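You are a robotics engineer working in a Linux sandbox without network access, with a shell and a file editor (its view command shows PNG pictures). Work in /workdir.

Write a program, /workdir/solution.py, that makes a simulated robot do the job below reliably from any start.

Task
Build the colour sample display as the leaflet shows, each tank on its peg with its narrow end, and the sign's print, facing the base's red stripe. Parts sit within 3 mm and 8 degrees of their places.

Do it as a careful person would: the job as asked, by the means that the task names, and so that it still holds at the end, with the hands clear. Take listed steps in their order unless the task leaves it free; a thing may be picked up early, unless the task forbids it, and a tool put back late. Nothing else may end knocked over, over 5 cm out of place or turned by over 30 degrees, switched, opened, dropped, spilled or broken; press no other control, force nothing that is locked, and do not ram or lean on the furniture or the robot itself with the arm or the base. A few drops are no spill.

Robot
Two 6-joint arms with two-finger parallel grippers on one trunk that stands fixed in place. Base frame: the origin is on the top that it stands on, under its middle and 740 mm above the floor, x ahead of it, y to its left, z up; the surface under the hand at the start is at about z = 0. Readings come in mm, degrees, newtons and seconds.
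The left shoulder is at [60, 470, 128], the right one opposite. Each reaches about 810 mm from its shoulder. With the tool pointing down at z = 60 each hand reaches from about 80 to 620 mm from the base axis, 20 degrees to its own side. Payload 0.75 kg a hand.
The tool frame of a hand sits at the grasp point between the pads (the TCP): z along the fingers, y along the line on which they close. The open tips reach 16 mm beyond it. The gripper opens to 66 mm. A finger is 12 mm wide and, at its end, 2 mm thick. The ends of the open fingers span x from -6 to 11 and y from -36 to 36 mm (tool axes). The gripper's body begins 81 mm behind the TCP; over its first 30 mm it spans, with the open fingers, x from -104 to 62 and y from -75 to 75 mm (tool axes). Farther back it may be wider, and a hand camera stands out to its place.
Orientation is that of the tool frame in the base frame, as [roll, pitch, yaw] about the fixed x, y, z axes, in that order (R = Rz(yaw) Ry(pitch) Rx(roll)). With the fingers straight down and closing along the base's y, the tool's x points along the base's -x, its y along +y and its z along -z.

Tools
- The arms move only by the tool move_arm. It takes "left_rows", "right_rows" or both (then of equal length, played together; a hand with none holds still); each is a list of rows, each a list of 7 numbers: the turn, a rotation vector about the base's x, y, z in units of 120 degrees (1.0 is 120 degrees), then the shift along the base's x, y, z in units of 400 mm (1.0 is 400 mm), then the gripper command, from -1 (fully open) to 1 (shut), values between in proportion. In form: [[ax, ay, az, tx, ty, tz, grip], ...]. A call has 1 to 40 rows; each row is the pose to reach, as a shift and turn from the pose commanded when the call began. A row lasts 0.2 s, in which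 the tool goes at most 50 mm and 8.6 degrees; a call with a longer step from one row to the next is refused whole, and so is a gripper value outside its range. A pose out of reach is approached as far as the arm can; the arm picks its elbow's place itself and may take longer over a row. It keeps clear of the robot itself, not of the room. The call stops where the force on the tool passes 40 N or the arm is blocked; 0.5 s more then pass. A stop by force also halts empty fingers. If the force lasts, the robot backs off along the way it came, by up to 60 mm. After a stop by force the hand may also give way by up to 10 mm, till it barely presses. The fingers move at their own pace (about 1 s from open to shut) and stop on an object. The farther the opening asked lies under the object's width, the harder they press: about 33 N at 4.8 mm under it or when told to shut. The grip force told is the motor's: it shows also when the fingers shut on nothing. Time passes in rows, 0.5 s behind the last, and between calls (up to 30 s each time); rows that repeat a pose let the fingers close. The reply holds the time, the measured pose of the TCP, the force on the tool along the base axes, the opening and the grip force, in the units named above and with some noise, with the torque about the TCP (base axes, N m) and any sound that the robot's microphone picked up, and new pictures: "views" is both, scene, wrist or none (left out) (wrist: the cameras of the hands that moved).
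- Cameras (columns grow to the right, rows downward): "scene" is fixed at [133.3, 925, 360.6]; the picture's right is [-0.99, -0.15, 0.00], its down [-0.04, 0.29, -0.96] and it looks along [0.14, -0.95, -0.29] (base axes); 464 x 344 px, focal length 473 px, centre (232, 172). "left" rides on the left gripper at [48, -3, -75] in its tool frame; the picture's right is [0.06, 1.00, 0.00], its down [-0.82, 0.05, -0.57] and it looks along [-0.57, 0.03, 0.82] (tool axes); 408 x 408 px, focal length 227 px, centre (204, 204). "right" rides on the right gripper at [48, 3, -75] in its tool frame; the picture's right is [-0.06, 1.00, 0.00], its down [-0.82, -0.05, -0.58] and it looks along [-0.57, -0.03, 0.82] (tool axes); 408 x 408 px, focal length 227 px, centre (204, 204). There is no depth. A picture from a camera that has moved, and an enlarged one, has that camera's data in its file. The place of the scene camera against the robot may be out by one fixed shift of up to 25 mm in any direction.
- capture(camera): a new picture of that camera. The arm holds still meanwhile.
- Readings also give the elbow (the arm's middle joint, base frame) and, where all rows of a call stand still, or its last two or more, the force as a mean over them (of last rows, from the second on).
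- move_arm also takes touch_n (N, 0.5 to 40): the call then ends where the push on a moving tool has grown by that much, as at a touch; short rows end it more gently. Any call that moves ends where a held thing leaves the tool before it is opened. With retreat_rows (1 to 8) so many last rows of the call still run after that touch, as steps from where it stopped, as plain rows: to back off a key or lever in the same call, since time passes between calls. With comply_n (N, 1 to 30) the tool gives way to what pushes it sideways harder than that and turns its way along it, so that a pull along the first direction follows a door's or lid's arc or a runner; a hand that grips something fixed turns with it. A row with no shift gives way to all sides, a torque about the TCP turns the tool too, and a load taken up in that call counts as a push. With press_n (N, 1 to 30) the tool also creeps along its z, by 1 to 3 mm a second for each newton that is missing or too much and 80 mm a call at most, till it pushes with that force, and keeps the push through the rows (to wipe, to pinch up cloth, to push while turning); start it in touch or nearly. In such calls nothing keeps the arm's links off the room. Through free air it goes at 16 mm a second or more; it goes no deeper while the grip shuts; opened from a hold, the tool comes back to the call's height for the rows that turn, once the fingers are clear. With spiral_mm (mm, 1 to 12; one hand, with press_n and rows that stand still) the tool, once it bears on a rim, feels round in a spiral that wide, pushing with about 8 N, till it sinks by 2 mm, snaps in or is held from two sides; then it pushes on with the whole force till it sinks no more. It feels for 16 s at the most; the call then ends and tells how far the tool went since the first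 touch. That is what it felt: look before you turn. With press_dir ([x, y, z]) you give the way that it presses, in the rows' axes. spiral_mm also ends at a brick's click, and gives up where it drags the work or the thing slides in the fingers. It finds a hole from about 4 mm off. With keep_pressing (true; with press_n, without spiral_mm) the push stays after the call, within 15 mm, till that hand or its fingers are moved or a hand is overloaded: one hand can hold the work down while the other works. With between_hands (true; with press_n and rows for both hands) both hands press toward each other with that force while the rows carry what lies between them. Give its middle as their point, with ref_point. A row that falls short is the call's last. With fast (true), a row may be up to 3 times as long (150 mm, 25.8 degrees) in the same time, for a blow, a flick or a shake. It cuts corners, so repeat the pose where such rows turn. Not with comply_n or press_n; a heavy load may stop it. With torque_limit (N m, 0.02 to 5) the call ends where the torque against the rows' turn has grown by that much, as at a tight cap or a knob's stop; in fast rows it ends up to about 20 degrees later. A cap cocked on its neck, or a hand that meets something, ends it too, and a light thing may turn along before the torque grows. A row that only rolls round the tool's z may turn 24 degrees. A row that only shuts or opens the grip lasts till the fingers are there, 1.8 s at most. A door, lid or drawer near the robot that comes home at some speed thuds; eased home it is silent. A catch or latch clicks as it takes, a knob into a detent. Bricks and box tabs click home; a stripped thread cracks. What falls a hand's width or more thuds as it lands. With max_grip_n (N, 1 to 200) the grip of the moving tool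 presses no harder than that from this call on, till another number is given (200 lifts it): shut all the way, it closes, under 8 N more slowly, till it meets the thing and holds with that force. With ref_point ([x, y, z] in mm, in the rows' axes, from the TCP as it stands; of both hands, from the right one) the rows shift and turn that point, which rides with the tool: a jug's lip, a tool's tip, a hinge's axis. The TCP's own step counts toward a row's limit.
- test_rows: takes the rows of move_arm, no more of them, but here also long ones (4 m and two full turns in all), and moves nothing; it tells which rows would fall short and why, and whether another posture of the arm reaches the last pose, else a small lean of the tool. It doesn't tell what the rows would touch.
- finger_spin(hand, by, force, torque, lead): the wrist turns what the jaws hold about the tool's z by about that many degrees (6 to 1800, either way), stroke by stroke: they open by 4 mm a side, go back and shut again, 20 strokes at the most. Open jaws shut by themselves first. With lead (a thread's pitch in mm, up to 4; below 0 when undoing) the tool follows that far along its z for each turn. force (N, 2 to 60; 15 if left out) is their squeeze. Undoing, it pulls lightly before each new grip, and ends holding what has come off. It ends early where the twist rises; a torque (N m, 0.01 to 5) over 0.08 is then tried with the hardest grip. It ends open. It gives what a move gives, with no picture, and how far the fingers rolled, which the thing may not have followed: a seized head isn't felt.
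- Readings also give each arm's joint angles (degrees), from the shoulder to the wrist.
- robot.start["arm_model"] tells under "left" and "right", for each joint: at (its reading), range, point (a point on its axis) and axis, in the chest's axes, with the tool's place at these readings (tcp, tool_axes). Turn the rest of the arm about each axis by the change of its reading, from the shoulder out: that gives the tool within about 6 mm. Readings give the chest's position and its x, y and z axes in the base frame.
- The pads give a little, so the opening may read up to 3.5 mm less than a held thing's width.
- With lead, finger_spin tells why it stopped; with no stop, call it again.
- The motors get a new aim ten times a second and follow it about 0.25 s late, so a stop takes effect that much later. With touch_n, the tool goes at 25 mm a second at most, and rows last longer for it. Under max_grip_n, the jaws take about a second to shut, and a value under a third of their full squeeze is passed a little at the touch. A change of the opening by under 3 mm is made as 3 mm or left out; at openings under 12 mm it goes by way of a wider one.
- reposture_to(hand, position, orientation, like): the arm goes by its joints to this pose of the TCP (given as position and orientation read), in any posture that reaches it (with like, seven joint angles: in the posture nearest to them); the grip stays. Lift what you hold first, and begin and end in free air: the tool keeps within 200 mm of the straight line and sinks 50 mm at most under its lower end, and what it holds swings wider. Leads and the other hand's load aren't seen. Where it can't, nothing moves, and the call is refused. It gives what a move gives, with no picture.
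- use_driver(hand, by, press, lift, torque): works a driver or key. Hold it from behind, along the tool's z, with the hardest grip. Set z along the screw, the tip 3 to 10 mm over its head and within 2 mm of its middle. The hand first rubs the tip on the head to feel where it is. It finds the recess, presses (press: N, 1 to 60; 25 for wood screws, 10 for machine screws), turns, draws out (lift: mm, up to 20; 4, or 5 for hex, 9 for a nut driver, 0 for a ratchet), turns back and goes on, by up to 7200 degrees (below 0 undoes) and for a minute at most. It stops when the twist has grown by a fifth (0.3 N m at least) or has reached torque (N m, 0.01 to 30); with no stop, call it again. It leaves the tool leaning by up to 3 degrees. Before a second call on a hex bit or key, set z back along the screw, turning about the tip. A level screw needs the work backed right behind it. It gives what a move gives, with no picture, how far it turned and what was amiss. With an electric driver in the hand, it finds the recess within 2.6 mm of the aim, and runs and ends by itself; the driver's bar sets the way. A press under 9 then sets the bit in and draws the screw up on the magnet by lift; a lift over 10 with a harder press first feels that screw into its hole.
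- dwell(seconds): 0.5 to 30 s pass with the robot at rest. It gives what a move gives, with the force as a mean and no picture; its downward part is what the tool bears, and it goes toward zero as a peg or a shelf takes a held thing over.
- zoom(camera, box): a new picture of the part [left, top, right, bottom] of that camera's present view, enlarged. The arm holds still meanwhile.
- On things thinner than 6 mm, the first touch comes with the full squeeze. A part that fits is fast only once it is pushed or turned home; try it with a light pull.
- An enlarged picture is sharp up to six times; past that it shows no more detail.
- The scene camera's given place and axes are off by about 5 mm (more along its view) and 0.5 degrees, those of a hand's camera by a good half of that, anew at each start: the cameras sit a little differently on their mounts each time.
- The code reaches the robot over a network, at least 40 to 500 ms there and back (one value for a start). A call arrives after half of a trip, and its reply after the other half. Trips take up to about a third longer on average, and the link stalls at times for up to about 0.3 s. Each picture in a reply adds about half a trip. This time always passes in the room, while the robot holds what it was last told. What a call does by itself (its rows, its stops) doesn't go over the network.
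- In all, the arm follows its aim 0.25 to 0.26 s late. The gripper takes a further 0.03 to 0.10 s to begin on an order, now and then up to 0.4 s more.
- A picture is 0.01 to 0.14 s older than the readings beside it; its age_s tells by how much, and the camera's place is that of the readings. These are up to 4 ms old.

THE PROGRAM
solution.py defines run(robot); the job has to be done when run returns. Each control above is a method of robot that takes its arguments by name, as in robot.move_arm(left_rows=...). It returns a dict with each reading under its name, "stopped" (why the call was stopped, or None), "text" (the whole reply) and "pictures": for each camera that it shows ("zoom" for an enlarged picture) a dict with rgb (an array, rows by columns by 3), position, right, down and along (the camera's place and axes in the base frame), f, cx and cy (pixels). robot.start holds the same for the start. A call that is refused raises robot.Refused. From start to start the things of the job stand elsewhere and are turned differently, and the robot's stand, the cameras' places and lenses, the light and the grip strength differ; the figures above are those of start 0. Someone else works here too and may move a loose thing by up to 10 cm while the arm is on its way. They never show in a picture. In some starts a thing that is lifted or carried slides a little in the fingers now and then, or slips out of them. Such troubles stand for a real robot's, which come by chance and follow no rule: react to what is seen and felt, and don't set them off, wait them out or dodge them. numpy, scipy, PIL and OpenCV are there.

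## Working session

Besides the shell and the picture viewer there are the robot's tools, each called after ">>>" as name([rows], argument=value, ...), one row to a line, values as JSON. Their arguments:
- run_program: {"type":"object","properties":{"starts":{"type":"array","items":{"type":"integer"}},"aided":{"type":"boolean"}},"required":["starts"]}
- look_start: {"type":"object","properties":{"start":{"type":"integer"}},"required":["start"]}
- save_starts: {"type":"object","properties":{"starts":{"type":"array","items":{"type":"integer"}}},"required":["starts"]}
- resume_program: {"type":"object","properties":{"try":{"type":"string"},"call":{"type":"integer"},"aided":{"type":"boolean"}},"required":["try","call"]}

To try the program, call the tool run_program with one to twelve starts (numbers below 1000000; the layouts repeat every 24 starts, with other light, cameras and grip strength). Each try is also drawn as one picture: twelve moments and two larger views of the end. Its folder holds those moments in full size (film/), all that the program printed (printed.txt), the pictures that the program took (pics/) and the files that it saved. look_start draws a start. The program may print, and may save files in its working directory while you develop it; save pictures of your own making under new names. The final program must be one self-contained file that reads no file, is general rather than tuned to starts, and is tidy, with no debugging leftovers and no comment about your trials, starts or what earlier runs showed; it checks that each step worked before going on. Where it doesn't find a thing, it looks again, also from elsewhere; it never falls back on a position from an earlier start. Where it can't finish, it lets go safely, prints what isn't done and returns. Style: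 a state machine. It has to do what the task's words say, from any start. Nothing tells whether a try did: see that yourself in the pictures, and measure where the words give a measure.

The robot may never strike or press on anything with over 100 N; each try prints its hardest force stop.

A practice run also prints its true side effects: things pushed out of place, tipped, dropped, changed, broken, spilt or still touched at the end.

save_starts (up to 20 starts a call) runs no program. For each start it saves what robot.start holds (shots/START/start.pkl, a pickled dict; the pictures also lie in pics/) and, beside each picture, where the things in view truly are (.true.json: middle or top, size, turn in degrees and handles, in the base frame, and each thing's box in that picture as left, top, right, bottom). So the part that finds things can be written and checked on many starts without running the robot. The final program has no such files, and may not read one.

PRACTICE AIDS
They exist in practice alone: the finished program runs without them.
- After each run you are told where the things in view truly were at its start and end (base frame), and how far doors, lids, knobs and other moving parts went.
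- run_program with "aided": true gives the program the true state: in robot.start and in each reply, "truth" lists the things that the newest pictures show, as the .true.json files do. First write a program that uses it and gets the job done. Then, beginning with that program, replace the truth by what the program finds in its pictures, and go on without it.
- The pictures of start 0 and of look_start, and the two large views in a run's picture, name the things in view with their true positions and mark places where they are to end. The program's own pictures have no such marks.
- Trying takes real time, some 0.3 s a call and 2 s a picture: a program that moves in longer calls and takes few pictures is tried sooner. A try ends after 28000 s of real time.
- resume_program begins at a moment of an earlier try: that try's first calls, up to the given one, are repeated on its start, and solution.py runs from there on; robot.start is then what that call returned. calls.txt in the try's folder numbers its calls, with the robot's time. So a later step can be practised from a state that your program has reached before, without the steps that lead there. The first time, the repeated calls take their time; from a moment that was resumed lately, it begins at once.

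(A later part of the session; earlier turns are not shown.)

```bash
cd /workdir; cat src/a_geom.py src/b_shapes.py
```

```text
"""Builds the colour sample display with two soft arms and their hand cameras.

The arms first calibrate themselves on the base. Every part is then found by its colour, measured by fitting its
outline, picked, measured again against its seat, crept into place and checked. Builder holds the state machine.
"""
import collections
import copy
import itertools

import cv2
import numpy as np
from scipy.linalg import block_diag, eigh
from scipy.optimize import least_squares
from scipy.spatial import ConvexHull
from scipy.spatial.transform import Rotation

cv2.setNumThreads(1)

# ----------------------------------------------------------------------------------------------
# Rigid motions. A pose is a 4x4 matrix, lengths are in mm, angles in degrees.
# ----------------------------------------------------------------------------------------------
X, Y, Z = np.eye(3)
RAD = np.pi / 180


def turn_about(axis, angle):
    angle = np.asarray(angle) * RAD
    i, j = (axis + 1) % 3, (axis + 2) % 3
    R = np.zeros(angle.shape + (3, 3))
    R[..., axis, axis] = 1
    R[..., i, i] = R[..., j, j] = np.cos(angle)
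    R[..., j, i] = np.sin(angle)
    R[..., i, j] = -R[..., j, i]
    return R


def rx(angle):
    return turn_about(0, angle)


def ry(angle):
    return turn_about(1, angle)


def rz(angle):
    return turn_about(2, angle)


def pose(p=(0, 0, 0), R=np.eye(3)):
    T = np.zeros(np.broadcast_shapes(np.shape(p)[:-1], R.shape[:-2]) + (4, 4))
    T[..., :3, :3], T[..., :3, 3], T[..., 3, 3] = R, p, 1
    return T


def inv(T):
    return np.linalg.inv(T)


def apply(T, points):
    shift = T[:3, 3] if T.ndim == 2 else T[:, None, :3, 3]
    return np.asarray(points, float) @ np.swapaxes(T[..., :3, :3], -1, -2) + shift


def nudge(T, x):
    """T turned by x[:3] about its own origin and shifted by x[3:], both in the outer axes."""
    return pose(T[:3, 3] + x[3:], Rotation.from_rotvec(x[:3], degrees=True).as_matrix() @ T[:3, :3])


def motion(x, origin):
    """The motion that turns by x[:3] about origin and shifts by x[3:]."""
    return nudge(pose(origin), x) @ pose(-origin)


def difference(A, B):
    """The x for which nudge(B, x) is A."""
    turn = Rotation.from_matrix(A[..., :3, :3] @ np.swapaxes(B[..., :3, :3], -1, -2)).as_rotvec(degrees=True)
    return np.concatenate([turn, A[..., :3, 3] - B[..., :3, 3]], -1)


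def shifted(T, shift):
    return pose(shift) @ T


def norm(v):
    return float(np.linalg.norm(v))


def unit(v):
    return v / (np.linalg.norm(v, axis=-1, keepdims=True) + 1e-12)


def yaw_of(T):
    return np.degrees(np.arctan2(T[1, 0] - T[0, 1], T[0, 0] + T[1, 1]))


def tilt_of(T):
    return np.degrees(np.arccos(np.clip(T[2, 2], -1, 1)))


def level(T):
    """The upright axes that keep the heading of T's x or y, whichever lies flatter."""
    x, y = T[:3, 0], T[:3, 1]
    return rz(np.degrees(np.arctan2(x[1], x[0]) if abs(x[2]) < abs(y[2]) else np.arctan2(-y[0], y[1])))


def play(T, turn, shift, frame=None):
    """Spread of the pose T: rows of turns and shifts about the axes and origin of frame (else the outer axes)."""
    frame = pose(T[:3, 3]) if frame is None else frame
    axes = frame[:3, :3].T
    turns = axes * np.broadcast_to(turn, 3)[:, None]
    shifts = axes * np.broadcast_to(shift, 3)[:, None]
    return np.block([[turns, np.cross(turns * RAD, T[:3, 3] - frame[:3, 3])], [np.zeros((3, 3)), shifts]])


def grid(*axes):
    return np.array(list(itertools.product(*axes)), float)


def upright(yaw, lean=0.0, roll=0.0):
    """Tool axes with the fingers down and the camera looking towards yaw; lean tips the fingers that way."""
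    return rz(yaw) @ ry(-lean) @ rx(roll) @ np.diag([-1.0, 1, -1])


HALF_TURN = pose(R=rz(180))


# ----------------------------------------------------------------------------------------------
# The shapes of the things. All parts stand square to the base when built: the stripe is at -y.
# ----------------------------------------------------------------------------------------------
def ring(corners):
    corners = np.asarray(corners, float)
    return list(zip(corners, np.roll(corners, -1, 0)))


def rectangle(x, y, z, half_x, half_y):
    return np.array([(x + i * half_x, y + j * half_y, z) for i, j in ((-1, -1), (1, -1), (1, 1), (-1, 1))], float)


def rounded(z, half_x, half_y, radius):
    """The straight pieces of a rectangle with rounded corners."""
    return ([((radius - half_x, s * half_y, z), (half_x - radius, s * half_y, z)) for s in (-1, 1)]
            + [((s * half_x, radius - half_y, z), (s * half_x, half_y - radius, z)) for s in (-1, 1)])


def prism(near, far):
    return ring(near) + ring(far) + list(zip(near, far))


def stud(x, y, z, half_y, height):
    """Edges and corners of a tab or peg with a chamfered end."""
    foot, neck = rectangle(x, y, z, 3, half_y), rectangle(x, y, z + height - 2 * np.sign(height), 3, half_y)
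    end = rectangle(x, y, z + height, 1.6, half_y - 1.4)
    return ring(end) + ring(neck) + list(zip(foot, neck)), np.vstack([foot, neck, end])


class Shape:
    """Straight edges to look for, and convex solids (given by their corners) that hide and block."""

    def __init__(self, edges, solids):
        self.edges, self.solids = np.array(edges, float).reshape(-1, 2, 3), solids
        self.corners = np.vstack(solids)
        self.box = grid(*zip(self.corners.min(0), self.corners.max(0)))
        self.middle = self.box.mean(0)
        hulls = [ConvexHull(solid) for solid in solids]
        faces = [np.unique(hull.equations.round(4), axis=0) for hull in hulls]
        self.planes = np.array([face[np.arange(max(map(len, faces))) % len(face)] for face in faces])
        skin = np.vstack([np.linspace(a, b, int(norm(b - a) / 9) + 2) for hull in hulls
                          for triangle in hull.points[hull.simplices] for a, b in ring(triangle)])
        skin = np.vstack([self.corners, skin])
        self.skin = skin[np.unique(np.floor(skin / 6), axis=0, return_index=True)[1]]
        runs = self.edges[:, 1] - self.edges[:, 0]
        pieces = np.clip(np.linalg.norm(runs, axis=1) * 3, 6, 500).astype(int)
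        self.owner = np.repeat(np.arange(len(runs)), pieces)
        self.first = np.cumsum(pieces) - pieces
        share = (np.arange(pieces.sum()) - self.first[self.owner] + 0.5) / pieces[self.owner]
        self.points = self.edges[self.owner, 0] + share[:, None] * runs[self.owner]
        self.steps = (runs / pieces[:, None])[self.owner]

    def edge_points(self, view, T, spacing):
        """Points along the edges, about spacing pixels apart and off the corners, with their tangents."""
        lengths = np.linalg.norm(view.project(apply(T, self.points + self.steps / 2))
                                 - view.project(apply(T, self.points - self.steps / 2)), axis=1)
        lengths = np.clip(lengths, 1e-6, 50)
        run = np.cumsum(lengths)
        run -= (run - lengths)[self.first][self.owner]
        total = np.add.reduceat(lengths, self.first)[self.owner]
        centred = (run - total / 2) / spacing
        keep = np.floor(centred) > np.floor(centred - lengths / spacing)
        keep &= abs(run - lengths / 2 - total / 2) < total / 2 - 2.5
        return self.points[keep], unit(self.steps[keep])

    def distances(self, points):
        """No more than the distance of each point from the shape; negative inside."""
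        heights = points @ self.planes[:, :, :3].reshape(-1, 3).T + self.planes[:, :, 3].ravel()
        return heights.reshape((len(points),) + self.planes.shape[:2]).max(2).min(1)


class Tank(Shape):
    """A smooth egg with a flat bottom. Its edges are its silhouette, and the filler cap or the bottom and its socket."""

    def __init__(self):
        angle = (np.arange(64) + 0.5) * np.pi / 32
        c, s = np.cos(angle), np.sin(angle)
        wide = c > 0
        x = 14.75 * np.sign(s) * abs(s) ** np.where(wide, 0.8, 0.93)
        y = np.where(wide, 17.5, -34.5) * abs(c) ** np.where(wide, 0.8, 1.25)
        rings = [np.c_[0.96 * x, 0.977 * (8.5 + y), 0 * x]]
        for rise in (0, 0.25, 0.45, 0.65, 0.85, 1.05, 1.25, 1.42):
            k = np.cos(rise)
            rings.append(np.c_[x * k ** 0.64, 11.3 - 2.8 * k + y * k ** np.where(wide, 0.74, 0.63),
                               np.full(64, 6.65 + 19.6 * np.sin(rise))])
        self.surface = np.vstack(rings)
        self.top = [np.c_[4.15 * c, 9.8 + 4.15 * s, np.full(64, 27)][::2]]
        self.bottom = [rings[0], rectangle(0, 0, 0, 3.4, 8.4)]
        super().__init__([], [np.array(rings)[[0, 2, 5, 7]][:, [0, 7, 16, 25, 31, 38, 47, 56]].reshape(-1, 3)])

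    def edge_points(self, view, T, spacing):
        points, tangents = [], []
        facing = unit(view.eye - T[:3, 3]) @ T[:3, 2]
        for cloud in [self.surface] + (self.top if facing > 0.4 else self.bottom if facing < -0.25 else []):
            uv = np.clip(view.project(apply(T, cloud)), -2000, 2000)
            a = cv2.convexHull(uv.astype(np.float32), returnPoints=False)[:, 0]
            b = np.roll(a, -1)
            lengths = np.linalg.norm(uv[b] - uv[a], axis=1) + 1e-9
            ends = np.cumsum(lengths)
            marks = np.arange(0, ends[-1], spacing)
            i = np.searchsorted(ends, marks)
            points.append(cloud[b[i]] + ((ends[i] - marks) / lengths[i])[:, None] * (cloud[a[i]] - cloud[b[i]]))
            tangents.append(unit(cloud[b[i]] - cloud[a[i]]))
        return np.vstack(points), np.vstack(tangents)


class Group(Shape):
    """Several bodies, given as (shape, pose), taken as one."""

    def __init__(self, members):
        self.members = members
        super().__init__([], [apply(T, solid) for shape, T in members for solid in shape.solids])

    def edge_points(self, view, T, spacing):
        pieces = [(P, *shape.edge_points(view, T @ P, spacing)) for shape, P in self.members]
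        return (np.vstack([apply(P, points) for P, points, _ in pieces]),
                np.vstack([tangents @ P[:3, :3].T for P, _, tangents in pieces]))


def base_shape(open_slots):
    edges = rounded(0, 140, 88, 6) + rounded(-20, 140, 88, 6) + ring(rectangle(0, -78.6, 0.5, 128.7, 5.7))
    for x in open_slots:
        edges += ring(rectangle(x, 8, 0, 3.6, 40.6))
    return Shape(edges, [grid((-140, 140), (-88, 88), (-20, 0))])


def panel_shape():
    profile = np.array([(0, 39, 0), (0, 73, 0), (0, 73, 104), (0, 64, 104), (0, 63.1, 102.5), (0, 63.1, 76),
                        (0, 58.9, 76), (0, 58.9, 102.5), (0, 58, 104), (0, 49, 104), (0, 49, 68), (0, -13, 68),
                        (0, -13, 30), (0, -73, 30), (0, -73, 0), (0, -41, 0)])
    edges = [(a + x * X, b + x * X) for a, b in zip(profile, profile[1:]) for x in (-3, 3)]
    edges += [(corner - 3 * X, corner + 3 * X) for corner in profile]
    solids = [grid((-3, 3), ys, (0, top)) for ys, top in
              (((-73, 73), 30), ((-13, 73), 68), ((49, 73), 76), ((49, 58.9), 104), ((63.1, 73), 104))]
    for tab in ((-45, 30, 9, 8), (19, 68, 9, 8), (-1, 0, 40, -13)):
        more, solid = stud(0, *tab)
        edges, solids = edges + more, solids + [solid]
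    return Shape(edges, solids)


def shelf_shape():
    edges, solids = rounded(0, 127, 28, 3) + rounded(-6, 127, 28, 3), [grid((-127, 127), (-28, 28), (-6, 0))]
    for x in (-114, 114):
        edges += ring(rectangle(x, 0, 0, 3.6, 9.6))
    for x in PEGS:
        more, solid = stud(x, 0, 0, 8, 8.4)
        edges, solids = edges + more + ring(solid[:4]), solids + [solid]
    return Shape(edges, solids)


def sign_shape():
    bar = [(-105, -1.7, 29.6), (105, -1.7, 29.6), (105, -1.7, 34), (-105, -1.7, 34)]
    return Shape(prism(rectangle(0, 0, 0, 125, 1.5), rectangle(0, 0, 72, 125, 1.5)) + ring(bar),
                 [grid((-125, 125), (-1.5, 1.5), (0, 72))])


def leaflet_shape():
    sheet = np.array([(-210, 0, 3), (210, 0, 3), (210, 183, 264), (-210, 183, 264)])
    return Shape(ring(sheet), [np.vstack([sheet, sheet + (0, 3, -2), rectangle(0, 190, 0, 210, 3)])])


def solid_shape(*solids):
    return Shape([], list(solids))


# The leaflet's rows of tanks, from left to right for someone who faces the stripe.
UPPER_ROW, LOWER_ROW = ('blue', 'purple', 'black', 'white'), ('red', 'orange', 'yellow', 'green')
PEGS, SLOTS = (-81, -27, 27, 81), (-114, 114)
BASE, PANEL, SHELF, SIGN, TANK = base_shape(SLOTS), panel_shape(), shelf_shape(), sign_shape(), Tank()
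LEAFLET = leaflet_shape()
RACK = Shape(ring(rectangle(0, 0, 0, 62, 137)), [grid((-62, 62), (-137, 137), (-18, 0))])
BASE_TOP, RACK_TOP = 20.0, 18.0
IN_RACK = pose((0, 9, 0)), pose((-45, 9, 0)), pose((45, 0, -14), rz(90))

# The room: the corners of the table at their farthest, and what stands on it besides the job.
TABLE = np.array([(-60, -700), (800, 520)])
OCTAGON = np.array([(np.cos(angle), np.sin(angle), 0) for angle in (np.arange(8) + 0.5) * np.pi / 4])
FIXTURES = solid_shape(grid((-150, 55), (-55, 55), (0, 800)),
                       *(np.vstack([radius * OCTAGON + (60, y, z) for z in (0, top)])
                         for y in (-470, 470) for radius, top in ((112, 22), (66, 100))))

# The hand, in tool axes. A finger's y counts from its gripping face.
PAD, TIP = np.array([4.0, 0, 11]), 15.5
FINGER = np.array([(x, y, z) for z, xs, ys in ((TIP, (-1.5, 9.5), (0, 2)), (0, (-7.5, 12.5), (0, 8)),
                                               (-20, (-16, 17.5), (1.5, 18)), (-40, (-23, 25), (3, 26)),
                                               (-55, (-28, 30.5), (4, 28.5)), (-75, (-21, 21), (4, 28.5)))
                   for x in xs for y in ys])
HAND_BOXES = (((-20, 20), (-78, 78), (-107, -75)), ((20, 60), (-12, 12), (-92, -71)),
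              ((-118, -36), (-25, 25), (-145, -95)), ((-38, 32), (-32, 32), (-235, -107)))
FOREARM_BOX, UPPER_ARM_BOX = ((-35, 35), (-38, 38), (0, 300)), ((-30, 85), (-45, 45), (-128, 330))


def fingers_at(opening, corners=FINGER):
    return [(corners + opening / 2 * Y) * (1, side, 1) for side in (-1, 1)]


def packed(box):
    """Spheres (x, y, z, radius) that fill a box."""
    radius = 0.6 * min(high - low for low, high in box)
    axes = [np.linspace(low + 0.7 * radius, high - 0.7 * radius, int((high - low) / radius - 0.4) + 1)
            if high - low > 2 * radius else [(low + high) / 2] for low, high in box]
    return grid(*axes, [radius])


FINGER_SKIN = np.vstack([np.linspace(FINGER[k], FINGER[k + 4], 4, endpoint=False) for k in range(20)])
HAND_SPHERES = np.vstack([packed(box) for box in HAND_BOXES])
HAND_BODY = solid_shape(*(grid(*box) for box in HAND_BOXES))
ONE_FINGER = solid_shape(FINGER)
LINKS = [(solid_shape(grid(*box)), packed(box)) for box in (UPPER_ARM_BOX, FOREARM_BOX)]
ELBOW_SPHERES = LINKS[0][1][LINKS[0][1][:, 2] > 150]

# The robot keeps these spheres on a hand out of a drum (radius, top) round its arm's foot.
GUARD_SPHERES, GUARD_DRUM = np.array([(5, -31, 2, 21), (5, 31, 2, 21), (0, -37, -57, 44), (0, 37, -57, 44)]), (103, 81)
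```

```bash
cd /workdir; cat src/c_fit.py src/d_arm.py
```

```text
# ----------------------------------------------------------------------------------------------
# Pictures, and fitting a known shape to their edges
# ----------------------------------------------------------------------------------------------
BINS = 8
POINTS_ALIKE = 6  # so many neighbours along an edge share their error


def sample(image, uv):
    uv = uv.astype(np.float32)
    return cv2.remap(image, uv[..., 0], uv[..., 1], cv2.INTER_CUBIC, borderMode=cv2.BORDER_REPLICATE)


class Camera:
    """An arm's camera at the joint vector q: its pose T, and as blind what the robot itself hides."""

    def __init__(self, arm, q, picture=None):
        picture = picture or arm.robot.start['pictures'][arm.name]
        self.arm, self.q, self.f = arm, q, picture['f']
        self.stance = arm.opening, arm.other.q, arm.other.opening
        self.centre = np.array([picture['cx'], picture['cy']]) - 0.5
        self.size = np.array(picture['rgb'].shape[1::-1])
        self.follow_calibration()

    def follow_calibration(self):
        self.T = self.arm.camera_at(self.q)
        self.blind = cv2.dilate(self.mask(self.arm.covers(self.q, *self.stance)), np.ones((5, 5), np.uint8))

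    @property
    def eye(self):
        return self.T[:3, 3]

    def moved(self, M):
        camera = copy.copy(self)
        camera.T = M @ self.T
        return camera

    def project(self, points):
        local = (np.asarray(points, float) - self.eye) @ self.T[:3, :3]
        return local[..., :2] / np.maximum(local[..., 2:], 1e-2) * self.f + self.centre

    def mask(self, solids):
        """The pixels that these convex solids, given by their corners, take up."""
        mask = np.zeros(self.size[::-1], np.uint8)
        for corners in solids:
            depth = (corners - self.eye) @ self.T[:3, 2] - 4
            front, behind = corners[depth > 0], corners[depth <= 0]
            if len(front):
                share = depth[depth > 0, None] / (depth[depth > 0, None] - depth[depth <= 0])
                cuts = front[:, None] + share[..., None] * (behind - front[:, None])
                uv = np.clip(self.project(np.vstack([front, cuts.reshape(-1, 3)])), -30000, 30000)
                cv2.fillConvexPoly(mask, cv2.convexHull(np.round(uv).astype(np.int32)), 1)
        return mask

    def jacobian(self, points, origin):
        """How the pixels of points move when their body is nudged about origin: (n, 2, 6)."""
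        local = (points - self.eye) @ self.T[:3, :3]
        axes, depth = self.T[:3, :3].T, local[:, 2, None, None]
        shift = self.f / depth * (axes[:2] - local[:, :2, None] / depth * axes[2])
        return np.concatenate([np.cross((points - origin)[:, None], shift) * RAD, shift], 2)

    def rays(self, uv):
        xy = (np.asarray(uv, float) - self.centre) / self.f
        return np.concatenate([xy, np.ones(xy.shape[:-1] + (1,))], -1) @ self.T[:3, :3].T

    def on_plane(self, uv, height):
        rays = self.rays(uv)
        return self.eye + rays * ((height - self.eye[2]) / np.minimum(rays[..., 2:], -1e-3))

    def sees(self, points, margin=4):
        uv = self.project(points)
        inside = ((uv >= margin) & (uv <= self.size - 1 - margin)).all(-1)
        u, v = np.moveaxis(np.where(inside[..., None], uv, 0).round().astype(int), -1, 0)
        return inside & (self.blind[v, u] == 0) & ((points - self.eye) @ self.T[:3, 2] > 10)


class View(Camera):
    """A camera with the picture that it has just taken."""

    def __init__(self, arm, picture):
        super().__init__(arm, arm.q, picture)
        self.rgb = picture['rgb']
        self.image = cv2.GaussianBlur(16 * np.sqrt(self.rgb.astype(np.float32) + 6), (0, 0), 0.8)
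        gx, gy = (cv2.Sobel(self.image, cv2.CV_32F, *d) / 8 for d in ((1, 0), (0, 1)))
        strongest = (gx ** 2 + gy ** 2).argmax(2)[..., None]
        self.gx, self.gy = (np.take_along_axis(g, strongest, 2)[..., 0] for g in (gx, gy))
        self.noise = max(0.35, float(np.percentile(np.hypot(self.gx, self.gy), 35)))
        self.distances = self.hues = self.shade = None

    def edge_distances(self):
        """Per direction of its normal, the distance to the nearest edge: (weak/strong, BINS, rows, cols)."""
        if self.distances is None:
            direction = np.arctan2(self.gy, self.gx) / np.pi * BINS
            gx, gy = (self.gx * 64).astype(np.int16), (self.gy * 64).astype(np.int16)
            self.distances = np.empty((2, BINS) + self.blind.shape, np.uint8)
            for level, limit in enumerate((1.0 + 2 * self.noise, 4.5 + 2 * self.noise)):
                edges = (cv2.Canny(gx, gy, 48 * limit, 64 * limit, L2gradient=True) > 0) & (self.blind == 0)
                for k in range(BINS):
                    mine = edges & (abs((direction - k + BINS / 2) % BINS - BINS / 2) < 0.9)
                    distance = cv2.distanceTransform((~mine).astype(np.uint8), cv2.DIST_L2, 5)
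                    self.distances[level, k] = 4 * np.minimum(distance, 63)
        return self.distances

    def edges_across(self, uv, normals, reach):
        """Along each normal: where the likeliest edge within reach lies, and how clear it is (0..1)."""
        steps = np.arange(-reach - 1, reach + 1.01, 0.5)
        along = normals[:, None] * steps[:, None] + uv[:, None]
        side = normals[:, None, ::-1] * [-2, 2]
        profile = sum(sample(self.image, along + k * side) for k in (-1, 0, 1)) / 3
        slope = np.linalg.norm(profile[:, 2:] - profile[:, :-2], axis=2)
        middle, steps = slope[:, 1:-1], steps[2:-2]
        peaks = (middle >= slope[:, 2:]) & (middle > slope[:, :-2])
        best = (peaks * np.sqrt(middle) * np.exp(-(steps / (0.75 * reach)) ** 2)).argmax(1)
        rows = np.arange(len(uv))
        a, b, c = (slope[rows, best + k] for k in range(3))
        offset = steps[best] + np.clip(0.25 * (a - c) / (a - 2 * b + c - 1e-9), -0.25, 0.25)
        floor = 0.8 + 2 * self.noise
        return offset, peaks[rows, best] * np.clip((b - floor) / (1.5 * floor), 0, 1)


def unhidden(points, eye, bodies):
    """Which points can be seen from eye past the solids of the bodies, given as (shape, pose)."""
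    clear = np.ones(len(points), bool)
    for shape, T in bodies:
        back = inv(T)
        local, origin = apply(back, points), apply(back, eye)
        ways = unit(local - origin)
        aside = np.linalg.norm(np.cross(ways, shape.middle - origin), axis=1)
        close = np.flatnonzero(clear & (aside < norm(shape.box[0] - shape.middle)))
        local = local[close]
        near = local @ shape.planes[:, :, :3].reshape(-1, 3).T + shape.planes[:, :, 3].ravel() + 0.1
        near = near.reshape((len(local),) + shape.planes.shape[:2])
        far = shape.planes[:, :, :3] @ origin + shape.planes[:, :, 3] + 0.1
        crossing = near / (near - far + 1e-12)
        enter = np.where(near > far, crossing, 0).max(2, initial=0)
        leave = np.where(near < far, crossing, 1).min(2, initial=1)
        clear[close] = ~(enter < leave).any(1)
    return clear


def outline(view, shape, T, others, spacing):
    """The shape's edge points that the view should show, in the shape's frame, with their normals there."""
    points, tangents = shape.edge_points(view, T, spacing)
    world = apply(T, points)
    keep = np.flatnonzero(view.sees(world))
    keep = keep[unhidden(world[keep], view.eye, [(shape, T), *others])]
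    along = view.project(world[keep] + 0.01 * tangents[keep] @ T[:3, :3].T) - view.project(world[keep])
    return points[keep], unit(along[:, ::-1] * [-1, 1])


class Fit:
    """A fitted pose T, its covariance, and the share of the expected edge points that were found.

    loose is the nudge against which the fewest of the expected points were found, and weakest their share.
    """

    def __init__(self, T, covariance, agreement, loose=None, weakest=1.0):
        self.T, self.covariance, self.loose, self.weakest = T, covariance, loose, weakest
        self.found = float(agreement.sum())
        self.quality, self.score = self.found / (len(agreement) + 4), 2 * self.found - len(agreement)


def edge_misses(view, shape, T, others, reach, origin):
    """For each point of the outline: how a nudge about origin moves it, how far off its edge lies, and how clearly."""
    points, normals = outline(view, shape, T, others, 4)
    if not len(points):
        return np.zeros((0, 6)), np.zeros(0), np.zeros(0)
    world = apply(T, points)
    return (np.einsum('ni,nij->nj', normals, view.jacobian(world, origin)),
            *view.edges_across(view.project(world), normals, reach))


def robust_step(misses, information, away, reach):
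    """One Gauss-Newton step that disregards stray edges, its Hessian, and how well each point then agrees."""
    J, offset, weight = map(np.concatenate, zip(*misses))
    step = np.zeros(len(away))
    for scale in np.geomspace(reach, reach / 4, 5):
        robust = weight / (1 + ((offset - J @ step) / scale) ** 2) ** 2
        hessian = (J.T * robust) @ J + information
        step = np.linalg.solve(hessian, J.T @ (robust * offset) - information @ away)
    return step, hessian, np.sqrt(weight) * np.exp(-((offset - J @ step) / 1.3) ** 4)


def information_of(spread):
    return np.linalg.inv(spread.T @ spread + 1e-6 * np.eye(6))


def refine(views, shape, T, prior, spread, others=(), reaches=(5, 3, 2, 2)):
    """Draws the outline onto the edges next to it, tied loosely to the prior pose."""
    for reach in reaches:
        misses = [edge_misses(view, shape, T, others, reach, T[:3, 3]) for view in views]
        step, hessian, agreement = robust_step(misses, information_of(spread), difference(T, prior), reach)
        T = nudge(T, step)
    J, known = np.vstack([J for J, _, _ in misses]), information_of(spread)
    shares, ways = eigh((J.T * agreement) @ J + 20 * known, J.T @ J + 20 * known)
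    loose = ways[:, 0] / np.sqrt(ways[:, 0] @ known @ ways[:, 0])
    return Fit(T, np.linalg.inv(hessian), agreement, loose, shares[0])


def relate(sightings, spreads, x, origin, reaches):
    """Refines several small motions x about origin at once, each tied to nought by its spread.

    A sighting is (view, shape, pose, what may hide it, the sign with which each motion shifts it in that view).
    Returns the motions, their covariance, and for each sighting how well its points agree.
    """
    information = POINTS_ALIKE * block_diag(*map(information_of, spreads))
    for reach in reaches:
        misses = []
        for view, shape, T, others, signs in sightings:
            J, *seen = edge_misses(view, shape, motion(signs @ x, origin) @ T, others, reach, origin)
            misses.append((np.kron(signs, J), *seen))
        step, hessian, agreement = robust_step(misses, information, x.ravel(), reach)
        x = x + step.reshape(x.shape)
    ends = np.cumsum([len(J) for J, _, _ in misses])
    return x, POINTS_ALIKE * np.linalg.inv(hessian), np.split(agreement, ends[:-1])


def search(views, shape, T, spread, others, rng):
    """A few well-separated poses within the spread at which the outline meets edges of its direction."""
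    probes, across = [], []
    for view in views:
        points, normals = outline(view, shape, T, others, 4)
        pick = rng.permutation(len(points))[:300 // len(views)]
        if len(pick):
            world = apply(T, points[pick])
            direction = np.round(np.arctan2(normals[pick, 1], normals[pick, 0]) / np.pi * BINS).astype(int) % BINS
            probes.append((view, view.project(world), view.jacobian(world, T[:3, 3]) @ spread.T, direction))
            across.append(np.einsum('ni,nij->nj', normals[pick], probes[-1][2]))
    if not probes:
        return [T]
    flow, across = np.concatenate([probe[2] for probe in probes]).reshape(-1, len(spread)), np.vstack(across)
    metric = flow.T @ flow / len(across)
    gains, modes = np.linalg.eigh(metric)
    gains = np.sqrt(np.maximum(gains, 1e-9))
    leverage = (across * np.linalg.solve(across.T @ across + 30 * np.eye(len(spread)), across.T).T).sum(1)
    weights = (0.25 / len(across) + 0.25 * leverage / (leverage.sum() + 1e-9)).astype(np.float32)

    def score(z, blur):
        closeness = np.exp(-0.5 * (np.arange(256) / 4 / blur) ** 2).astype(np.float32)
        marks = []
        for view, uv, J, direction in probes:
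            moved = (z @ J.reshape(-1, len(spread)).T).reshape(len(z), -1, 2) + uv + 0.5
            u, v = (np.clip(moved[..., k], 0, view.size[k] - 1).astype(int) for k in range(2))
            marks.append(closeness[view.edge_distances()[:, direction, v, u]].sum(0))
        return np.hstack(marks) @ weights - 0.006 * (z ** 2).sum(1)

    def leaders(z, blur, count):
        z, chosen = z[np.argsort(-score(z, blur))], []
        while len(z) and len(chosen) < count:
            chosen.append(z[0])
            gap = z - z[0]
            z = z[((gap @ metric) * gap).sum(1) > (1.2 * blur) ** 2]
        return np.array(chosen)

    blur = np.clip(gains[-1] / 2.5, 1.5, 12)
    z = leaders(np.vstack([np.zeros(len(spread)), 1.2 * rng.standard_normal((1500, len(spread)))]), blur, 12)
    for blur in np.geomspace(blur, 1.2, 6):
        jitter = rng.standard_normal((len(z), 70, len(spread))) * np.minimum(0.55 * blur / gains, 0.5)
        z = leaders(np.vstack([z, (z[:, None] + jitter @ modes.T).reshape(-1, len(spread))]), blur, 10)
    values = score(z, blur)
    return [nudge(T, x) for x in z[values > values[0] - 0.12][:4] @ spread]


def locate(views, shape, T, spread, others=(), enough=0.8):
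    """The best fit of the shape within the spread round T."""
    def merit(fit):
        away = difference(fit.T, T)
        return fit.quality + 0.1 * fit.weakest - 0.002 * away @ information_of(spread) @ away

    def improved(fit, centre, ways):
        starts = search(views, shape, centre, ways, others, rng)
        return max([fit] + [refine(views, shape, start, T, spread, others, (4, 2, 2)) for start in starts], key=merit)

    best, rng = refine(views, shape, T, T, spread, others), np.random.default_rng(0)
    if best.quality < enough:
        best = improved(best, T, spread)
    if best.quality < enough:
        best = improved(best, best.T, spread / 2)
    if best.weakest < 0.4:
        best = improved(best, best.T, 3 * best.loose[None])
    return best


# ----------------------------------------------------------------------------------------------
# The arms: kinematics, calibration, and moving soft joints precisely
# ----------------------------------------------------------------------------------------------
UPPER_ARM, FOREARM, HAND = np.array([59.55, 0, 300]), 300.0, 199.8
LOW, HIGH = np.array([-60, -42, 21, -100, 14, -171]), np.array([115, 72, 164, 100, 122, 171])
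PARKED = np.array([14.0, -22, 100, 0, 102, 0])
SAG = np.array([0, 0.16, 0.10, 0.6, 0.2, 0.1])
TRAIL = np.array([0.31, 0.6, 0.45, 0.15, 0.16, 0.4])
FRICTION = np.array([0.25, 0.58, 0.33, 0.05, 0.08, 0.18])
MOST_SLACK, MOST_TURN = np.array([0.5, 2.0, 0.9, 0.6, 0.4, 0.4]), 0.7
TOUCH_FORCE, PRESS_FORCE = 2.0, 7.0
< truncated lines 296-318 >
...icture['right'], picture['down'], picture['along']], float).T)
    return pose(picture['position'], u @ vt)


def line(A, B, step=12.0):
    """Poses from A (left out) to B along a straight line."""
    x = difference(B, A)
    count = int(max(norm(x[3:]) / step, norm(x[:3]) / 5)) + 1
    return np.array([nudge(A, x * (k + 1) / count) for k in range(count)])


class Arm:
    """One arm. Joint vectors q are as the motors read them; poses are true ones, after calibration."""

    def __init__(self, robot, name):
        self.robot, self.name = robot, name
        self.side = 1 if name == 'right' else -1
        self.shoulder = np.array(robot.start['arm_model'][name]['point'][1]) + robot.start['chest position']
        self.errors, self.slop = np.zeros(len(ERROR_SPREAD)), UNCALIBRATED_SLOP
        self.read(robot.start)
        picture = robot.start['pictures'][name]
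        self.nominal_mount = inv(self.forward(self.q)) @ camera_pose(picture)
        self.f, self.pixels = picture['f'], len(picture['rgb'])
        self.aim, self.grip = self.resting_aim(self.q), -1.0
        self.other = self.wood = self.part = self.hold = self.grasp = self.way_out = None

    # Kinematics. These take one pose or joint vector, or an array of them.
    def frames(self, q):
        """The frames of the upper arm, the forearm and the tool."""
        q = np.asarray(q).T
        upper = pose(self.shoulder, rz(self.side * q[0]) @ ry(q[1]))
        fore = upper @ pose(UPPER_ARM, ry(q[2]))
        wrist = fore @ pose(FOREARM * Z, rz(self.side * q[3]) @ ry(q[4]) @ rz(self.side * q[5]))
        return upper, fore, wrist @ pose(HAND * Z)

    def forward(self, q):
        return self.frames(q)[2]

    def inverse(self, T):
        x, y, z = (T[..., :3, 3] - HAND * T[..., :3, 2] - self.shoulder).T
        upper, bend = norm(UPPER_ARM), np.arctan2(UPPER_ARM[0], UPPER_ARM[2])
        cosine = (x ** 2 + y ** 2 + z ** 2 - upper ** 2 - FOREARM ** 2) / (2 * upper * FOREARM)
        elbow, waist = np.arccos(np.clip(cosine, -1, 1)), np.arctan2(y, x)
        lift = np.arctan2(np.hypot(x, y), z) - np.arctan2(FOREARM * np.sin(elbow), upper + FOREARM * np.cos(elbow))
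        M = ry(-(lift + elbow) / RAD) @ rz(-waist / RAD) @ T[..., :3, :3]
        return np.degrees([self.side * waist, lift - bend, elbow + bend,
                           self.side * np.arctan2(M[..., 1, 2], M[..., 0, 2]), np.arccos(np.clip(M[..., 2, 2], -1, 1)),
                           self.side * np.arctan2(M[..., 2, 1], -M[..., 2, 0])]).T

    def loads(self, q):
        """Roughly the torque of the arm's own weight on each joint, in N m."""
        upper, fore, tool = self.frames(q)
        elbow, wrist = fore[..., :3, 3], tool[..., :3, 3] - HAND * tool[..., :3, 2]
        outward = np.cross(upper[..., :3, 1], Z)
        twist = 0.9 * np.cross(Z, tool[..., :3, :3] @ [-10, 0, 100])
        about_elbow = (1.35 * (wrist - elbow) * outward + twist * upper[..., :3, 1]).sum(-1)
        about_shoulder = about_elbow + 2.28 * ((elbow - self.shoulder) * outward).sum(-1)
        axes = self.side * fore[..., :3, 2], unit(np.cross(fore[..., :3, 2], tool[..., :3, 2]))
        return 9.81e-3 * np.array([0 * about_elbow, about_shoulder, about_elbow,
                                   *((twist * axis).sum(-1) for axis in axes), 0 * about_elbow]).T

    def resting_aim(self, q):
        return q - SAG * self.loads(q)

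    def true_joints(self, q, errors=None):
        """The errors: the camera's mount (6), the joints' offsets (6), their flex under load (4), a shift (3)."""
        errors = self.errors if errors is None else errors
        return q + errors[6:12] + np.r_[0, errors[12:16], 0] * (self.loads(q) - [0, 8, 4, 0, 0, 0])

    def true_frames(self, q, errors=None):
        errors = self.errors if errors is None else errors
        return [pose(errors[16:]) @ T for T in self.frames(self.true_joints(q, errors))]

    def tool_at(self, q):
        return self.true_frames(q)[2]

    def camera_at(self, q, errors=None):
        errors = self.errors if errors is None else errors
        return self.true_frames(q, errors)[2] @ nudge(self.nominal_mount, errors[:6])

    def joints_for(self, T):
        q = self.inverse(pose(-self.errors[16:]) @ T)
        return 2 * q - self.true_joints(q)

    def room(self, T):
        """How many degrees the tightest joint has to spare at this pose; negative if out of reach."""
        q = self.inverse(pose(-self.errors[16:]) @ T) - self.errors[6:12]
        return np.minimum(q - LOW, HIGH - q).min(-1)

    @property
    def tool(self):
        return self.tool_at(self.q)

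    @property
    def mount(self):
        return nudge(self.nominal_mount, self.errors[:6])

    def box_round(self, points):
        """The square of the camera's picture that holds the points, or None if that is nearly all of it."""
        local = apply(inv(self.camera_at(self.q)), points)
        uv = np.clip(local[:, :2] / np.maximum(local[:, 2:], 1) * self.f + self.pixels / 2, 0, self.pixels)
        half = int(max(np.ptp(uv, axis=0).max() / 2 + 8, self.pixels / 12))
        u, v = np.clip((uv.min(0) + uv.max(0)) / 2, half, self.pixels - half).astype(int).tolist()
        return [u - half, v - half, u + half, v + half] if half < 0.45 * self.pixels else None

    # The room that the arm takes up
    def bodies(self, q=None, opening=None):
        """Its links as (shape, pose), the fingers first."""
        *links, tool = self.true_frames(self.q if q is None else q)
        return hand_bodies(tool, self.opening if opening is None else opening) + [
            (shape, T) for (shape, _), T in zip(LINKS, links)]

    def covers(self, q, opening, other_q, other_opening):
        """The solids of the robot that may be in this arm's picture."""
        bodies = self.bodies(q, opening)
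        return [apply(T, solid) for shape, T in bodies[:2] + bodies[3:] + self.other.bodies(other_q, other_opening)
                for solid in shape.solids]

    def spheres(self, qs, opening, load=None):
        """For each joint vector, spheres (x, y, z, radius) over the arm and the points that its hand carries."""
        upper, fore, tool = self.true_frames(qs)
        sets = [(tool, hand_spheres(opening, load) + (0, 0, 0, self.slop)), (fore, LINKS[1][1]), (upper, ELBOW_SPHERES)]
        return np.concatenate([placed(T, spheres) for T, spheres in sets], 1)

    def own_gaps(self, qs, opening, load=None):
        """For each joint vector, the room between the hand with its load and the arm's own foot and upper arm."""
        upper, _, tool = self.frames(qs)
        x, y, z, radius = (placed(tool, GUARD_SPHERES) - (*self.shoulder[:2], 0, 0)).T
        foot = np.hypot(np.maximum(np.hypot(x, y) - GUARD_DRUM[0], 0), np.maximum(z - GUARD_DRUM[1], 0)) - radius
        spheres = placed(inv(upper) @ tool, hand_spheres(opening, load))
        return np.minimum(foot.min(0), gaps(spheres, [(LINKS[0][0], np.eye(4))]))

    # Moving
    def read(self, reply):
        R = Rotation.from_euler('xyz', reply[self.name + '_orientation'], degrees=True).as_matrix()
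        self.q = self.inverse(pose(reply[self.name + '_position'], R))
        self.opening, self.force = reply[self.name + '_opening'], np.array(reply[self.name + '_wrist_force'])

    def send(self, aims, **options):
        """One call through these joint aims."""
        steps = difference(self.forward(aims), self.forward(self.aim)) / ([120] * 3 + [400] * 3)
        rows = [[*map(float, step), self.grip] for step in steps]
        try:
            reply = self.robot.move_arm(**{self.name + '_rows': rows}, **options)
        except self.robot.Refused as refusal:
            raise Setback(str(refusal))
        self.aim = aims[-1]
        trouble = reply['stopped'] or next((reply[key] for key in reply if 'out of reach' in key), None)
        for arm in (self, self.other):
            arm.read(reply)
            if trouble:
                arm.aim = arm.resting_aim(arm.q)
        if trouble:
            raise Setback(trouble)

    def rows_through(self, aims, speed):
        """Aims along the same way, one row apart at this speed, easing in and out."""
        fine = np.vstack([np.linspace(a, b, int(abs(b - a).max() / 4) + 1, endpoint=False)
                          for a, b in zip(aims, aims[1:])] + [aims[-1:]])
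        poses = self.forward(fine)
        steps = difference(poses[1:], poses[:-1])
        cost = np.maximum(np.linalg.norm(steps[:, :3], axis=1) / ROW_TURN,
                          np.linalg.norm(steps[:, 3:], axis=1) / (ROW_SHIFT * speed))
        run = np.r_[0, np.cumsum(cost + 1e-6)]
        ends = np.cumsum(np.r_[0.5, np.ones(int(run[-1] + 0.15)), 0.35])
        return np.array([np.interp(ends / ends[-1] * run[-1], run, joint) for joint in fine.T]).T

    def follow(self, targets, speed=1.0):
        """Moves through joint targets in free air, allowing for sag and friction."""
        way = np.vstack([self.q, targets])
        heading = np.clip(np.diff(way, axis=0) / 0.3, -1, 1)
        rows = self.rows_through(np.vstack([self.aim, self.resting_aim(way[1:]) + TRAIL * heading]), speed)
        for first in range(0, len(rows), MAX_ROWS):
            self.send(rows[first:first + MAX_ROWS])
        rest = self.resting_aim(self.q)
        sliding = (abs(heading[-1]) == 1) & (abs(self.q - way[0]) > 1)
        self.aim = np.where(sliding, (self.aim + rest + TRAIL * heading[-1]) / 2, self.aim)
        self.aim = np.clip(self.aim, rest - 1.3 * TRAIL, rest + 1.3 * TRAIL)

    def go(self, T, speed=1.0):
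        """Moves the tool along a straight line."""
        way = line(self.tool, T)
        if self.room(way).min() < -3:
            raise Setback('out of reach')
        self.follow(self.joints_for(way), speed)

    def creep(self, T, keys, touching=False):
        """One small step that brings the key points (tool axes) to where T has them, sparing joints a reversal."""
        def measure(P):
            points = apply(P, keys) * (1, 1, 0.5) / np.sqrt(len(keys))
            return np.r_[points.ravel(), 0.8 / RAD * P[:3, :3].ravel()]

        if touching:
            turn = difference(T, self.tool)[:3]
            T = motion(np.r_[turn * min(MOST_TURN / norm(turn) - 1, 0), 0, 0, 0], apply(T, keys).mean(0)) @ T
        now = measure(self.tool)
        J = np.array([(measure(P) - now) / 0.01 for P in self.tool_at(self.q + 0.01 * np.eye(6))]).T
        slack, free = self.aim - self.resting_aim(self.q), np.ones(6, bool)
        for _ in range(3):
            step = np.linalg.solve(J.T @ J * np.outer(free, free) + 0.1 * np.eye(6), free * (J.T @ (measure(T) - now)))
            free &= (step * slack >= 0) | (abs(step) * np.linalg.norm(J, axis=0) > 0.4)
        step = step * free * min(1, 5 / (abs(step).max() + 1e-9))
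        step += np.sign(step) * np.maximum(FRICTION - slack * np.sign(step), 0)
        if touching:
            step += np.clip(slack, -MOST_SLACK, MOST_SLACK) - slack
        self.send(self.rows_through(np.array([self.aim, self.aim + step]), 0.25))
        if not touching:
            rest = self.resting_aim(self.q)
            self.aim = np.clip(self.aim, rest - 1.5 * FRICTION, rest + 1.5 * FRICTION)

    def misses(self, T, keys, up):
        """How far the key points are aside from where T has them, as vectors, and how far above."""
        errors = apply(self.tool, keys) - apply(T, keys)
        return errors - np.outer(errors @ up, up), (errors @ up).mean()

    def settle(self, T, keys, up, tolerance):
        """Creeps down onto T, against the direction up, or until it is borne. Returns how far off the keys end."""
        free = max(self.force @ up, 3)
        for steps_left in range(9, -1, -1):
            aside, above = self.misses(T, keys, up)
            aside = np.linalg.norm(aside, axis=1).max()
            there = aside < tolerance * (1 + 0.4 * (steps_left < 5)) and -2.5 < above < 1.5
            if there or not steps_left or self.force @ up > free + PRESS_FORCE:
                return max(aside, abs(above))
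            height = max(above - max(2, 0.55 * above), 0 if aside < 1.5 * tolerance else 1.2)
            self.creep(shifted(T, height * up), keys)

    def press(self, T, keys):
        """Creeps down to T until something bears the hand, giving way to what guides it from the side."""
        first, free, stalls = self.misses(T, keys, Z)[1], np.clip(self.force[2], 3, 7), 0
        for _ in range(16):
            aside, above = self.misses(T, keys, Z)
            if above < -1.5 or stalls == 2 or self.force[2] > free + PRESS_FORCE:
                break
            inside = first - above > 5
            given = inside * aside.mean(0) / max(norm(aside.mean(0)), 1)
            self.creep(shifted(T, given + max(above - (3.5 if inside else 2.2), -2.5) * Z), keys, touching=True)
            borne = above - self.misses(T, keys, Z)[1] < 0.6 and self.force[2] > free + TOUCH_FORCE
            stalls = stalls + 1 if borne else 0

    def relax(self):
        """Takes the push off whatever the hand bears on."""
        rest = self.resting_aim(self.q)
        self.send(self.rows_through(np.array([self.aim, np.clip(self.aim, rest - FRICTION, rest + FRICTION)]), 0.25))

    def set_opening(self, opening):
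        grip = float(np.clip(1 - 2 * opening / MAX_OPENING, -1, 1))
        if grip != self.grip:
            self.grip = grip
            self.send(self.aim[None])

    def grips(self, width):
        """Whether the shut fingers have something of that width between them."""
        return self.grip == 1 and abs(self.opening + 1 - width) < min(0.47 * width, 3.5)


def hand_bodies(tool, opening):
    mirror = np.diag([1.0, -1, 1])
    return [(ONE_FINGER, tool @ pose(side * opening / 2 * Y, R)) for side, R in ((-1, mirror), (1, np.eye(3)))] + [
        (HAND_BODY, tool)]


def hand_spheres(opening, load=None):
    points = np.vstack(fingers_at(opening, FINGER_SKIN) + ([] if load is None else [load]))
    return np.vstack([HAND_SPHERES, np.c_[points, np.zeros(len(points))]])


def placed(poses, spheres):
    radii = np.broadcast_to(spheres[:, 3:], (len(poses), len(spheres), 1))
    return np.concatenate([apply(poses, spheres[:, :3]), radii], 2)


def gaps(spheres, bodies, most=30.0):
    """For each set of spheres, the least distance to the bodies, up to most."""
    flat = spheres.reshape(-1, 4)
    least = np.full(len(flat), most)
    low, high = (flat[:, :3] + side * (flat[:, 3:] + most) for side in (-1, 1))
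    low, high = np.ascontiguousarray(low.T), np.ascontiguousarray(high.T)
    for shape, T in bodies:
        box = apply(T, shape.box)
        near = np.flatnonzero(((low < box.max(0)[:, None]) & (high > box.min(0)[:, None])).all(0))
        if len(near):
            distances = shape.distances(apply(inv(T), flat[near, :3])) - flat[near, 3]
            least[near] = np.minimum(least[near], distances)
    return least.reshape(spheres.shape[:2]).min(1)


def heights(spheres):
    return (spheres[..., 2] - spheres[..., 3]).min(1)
```

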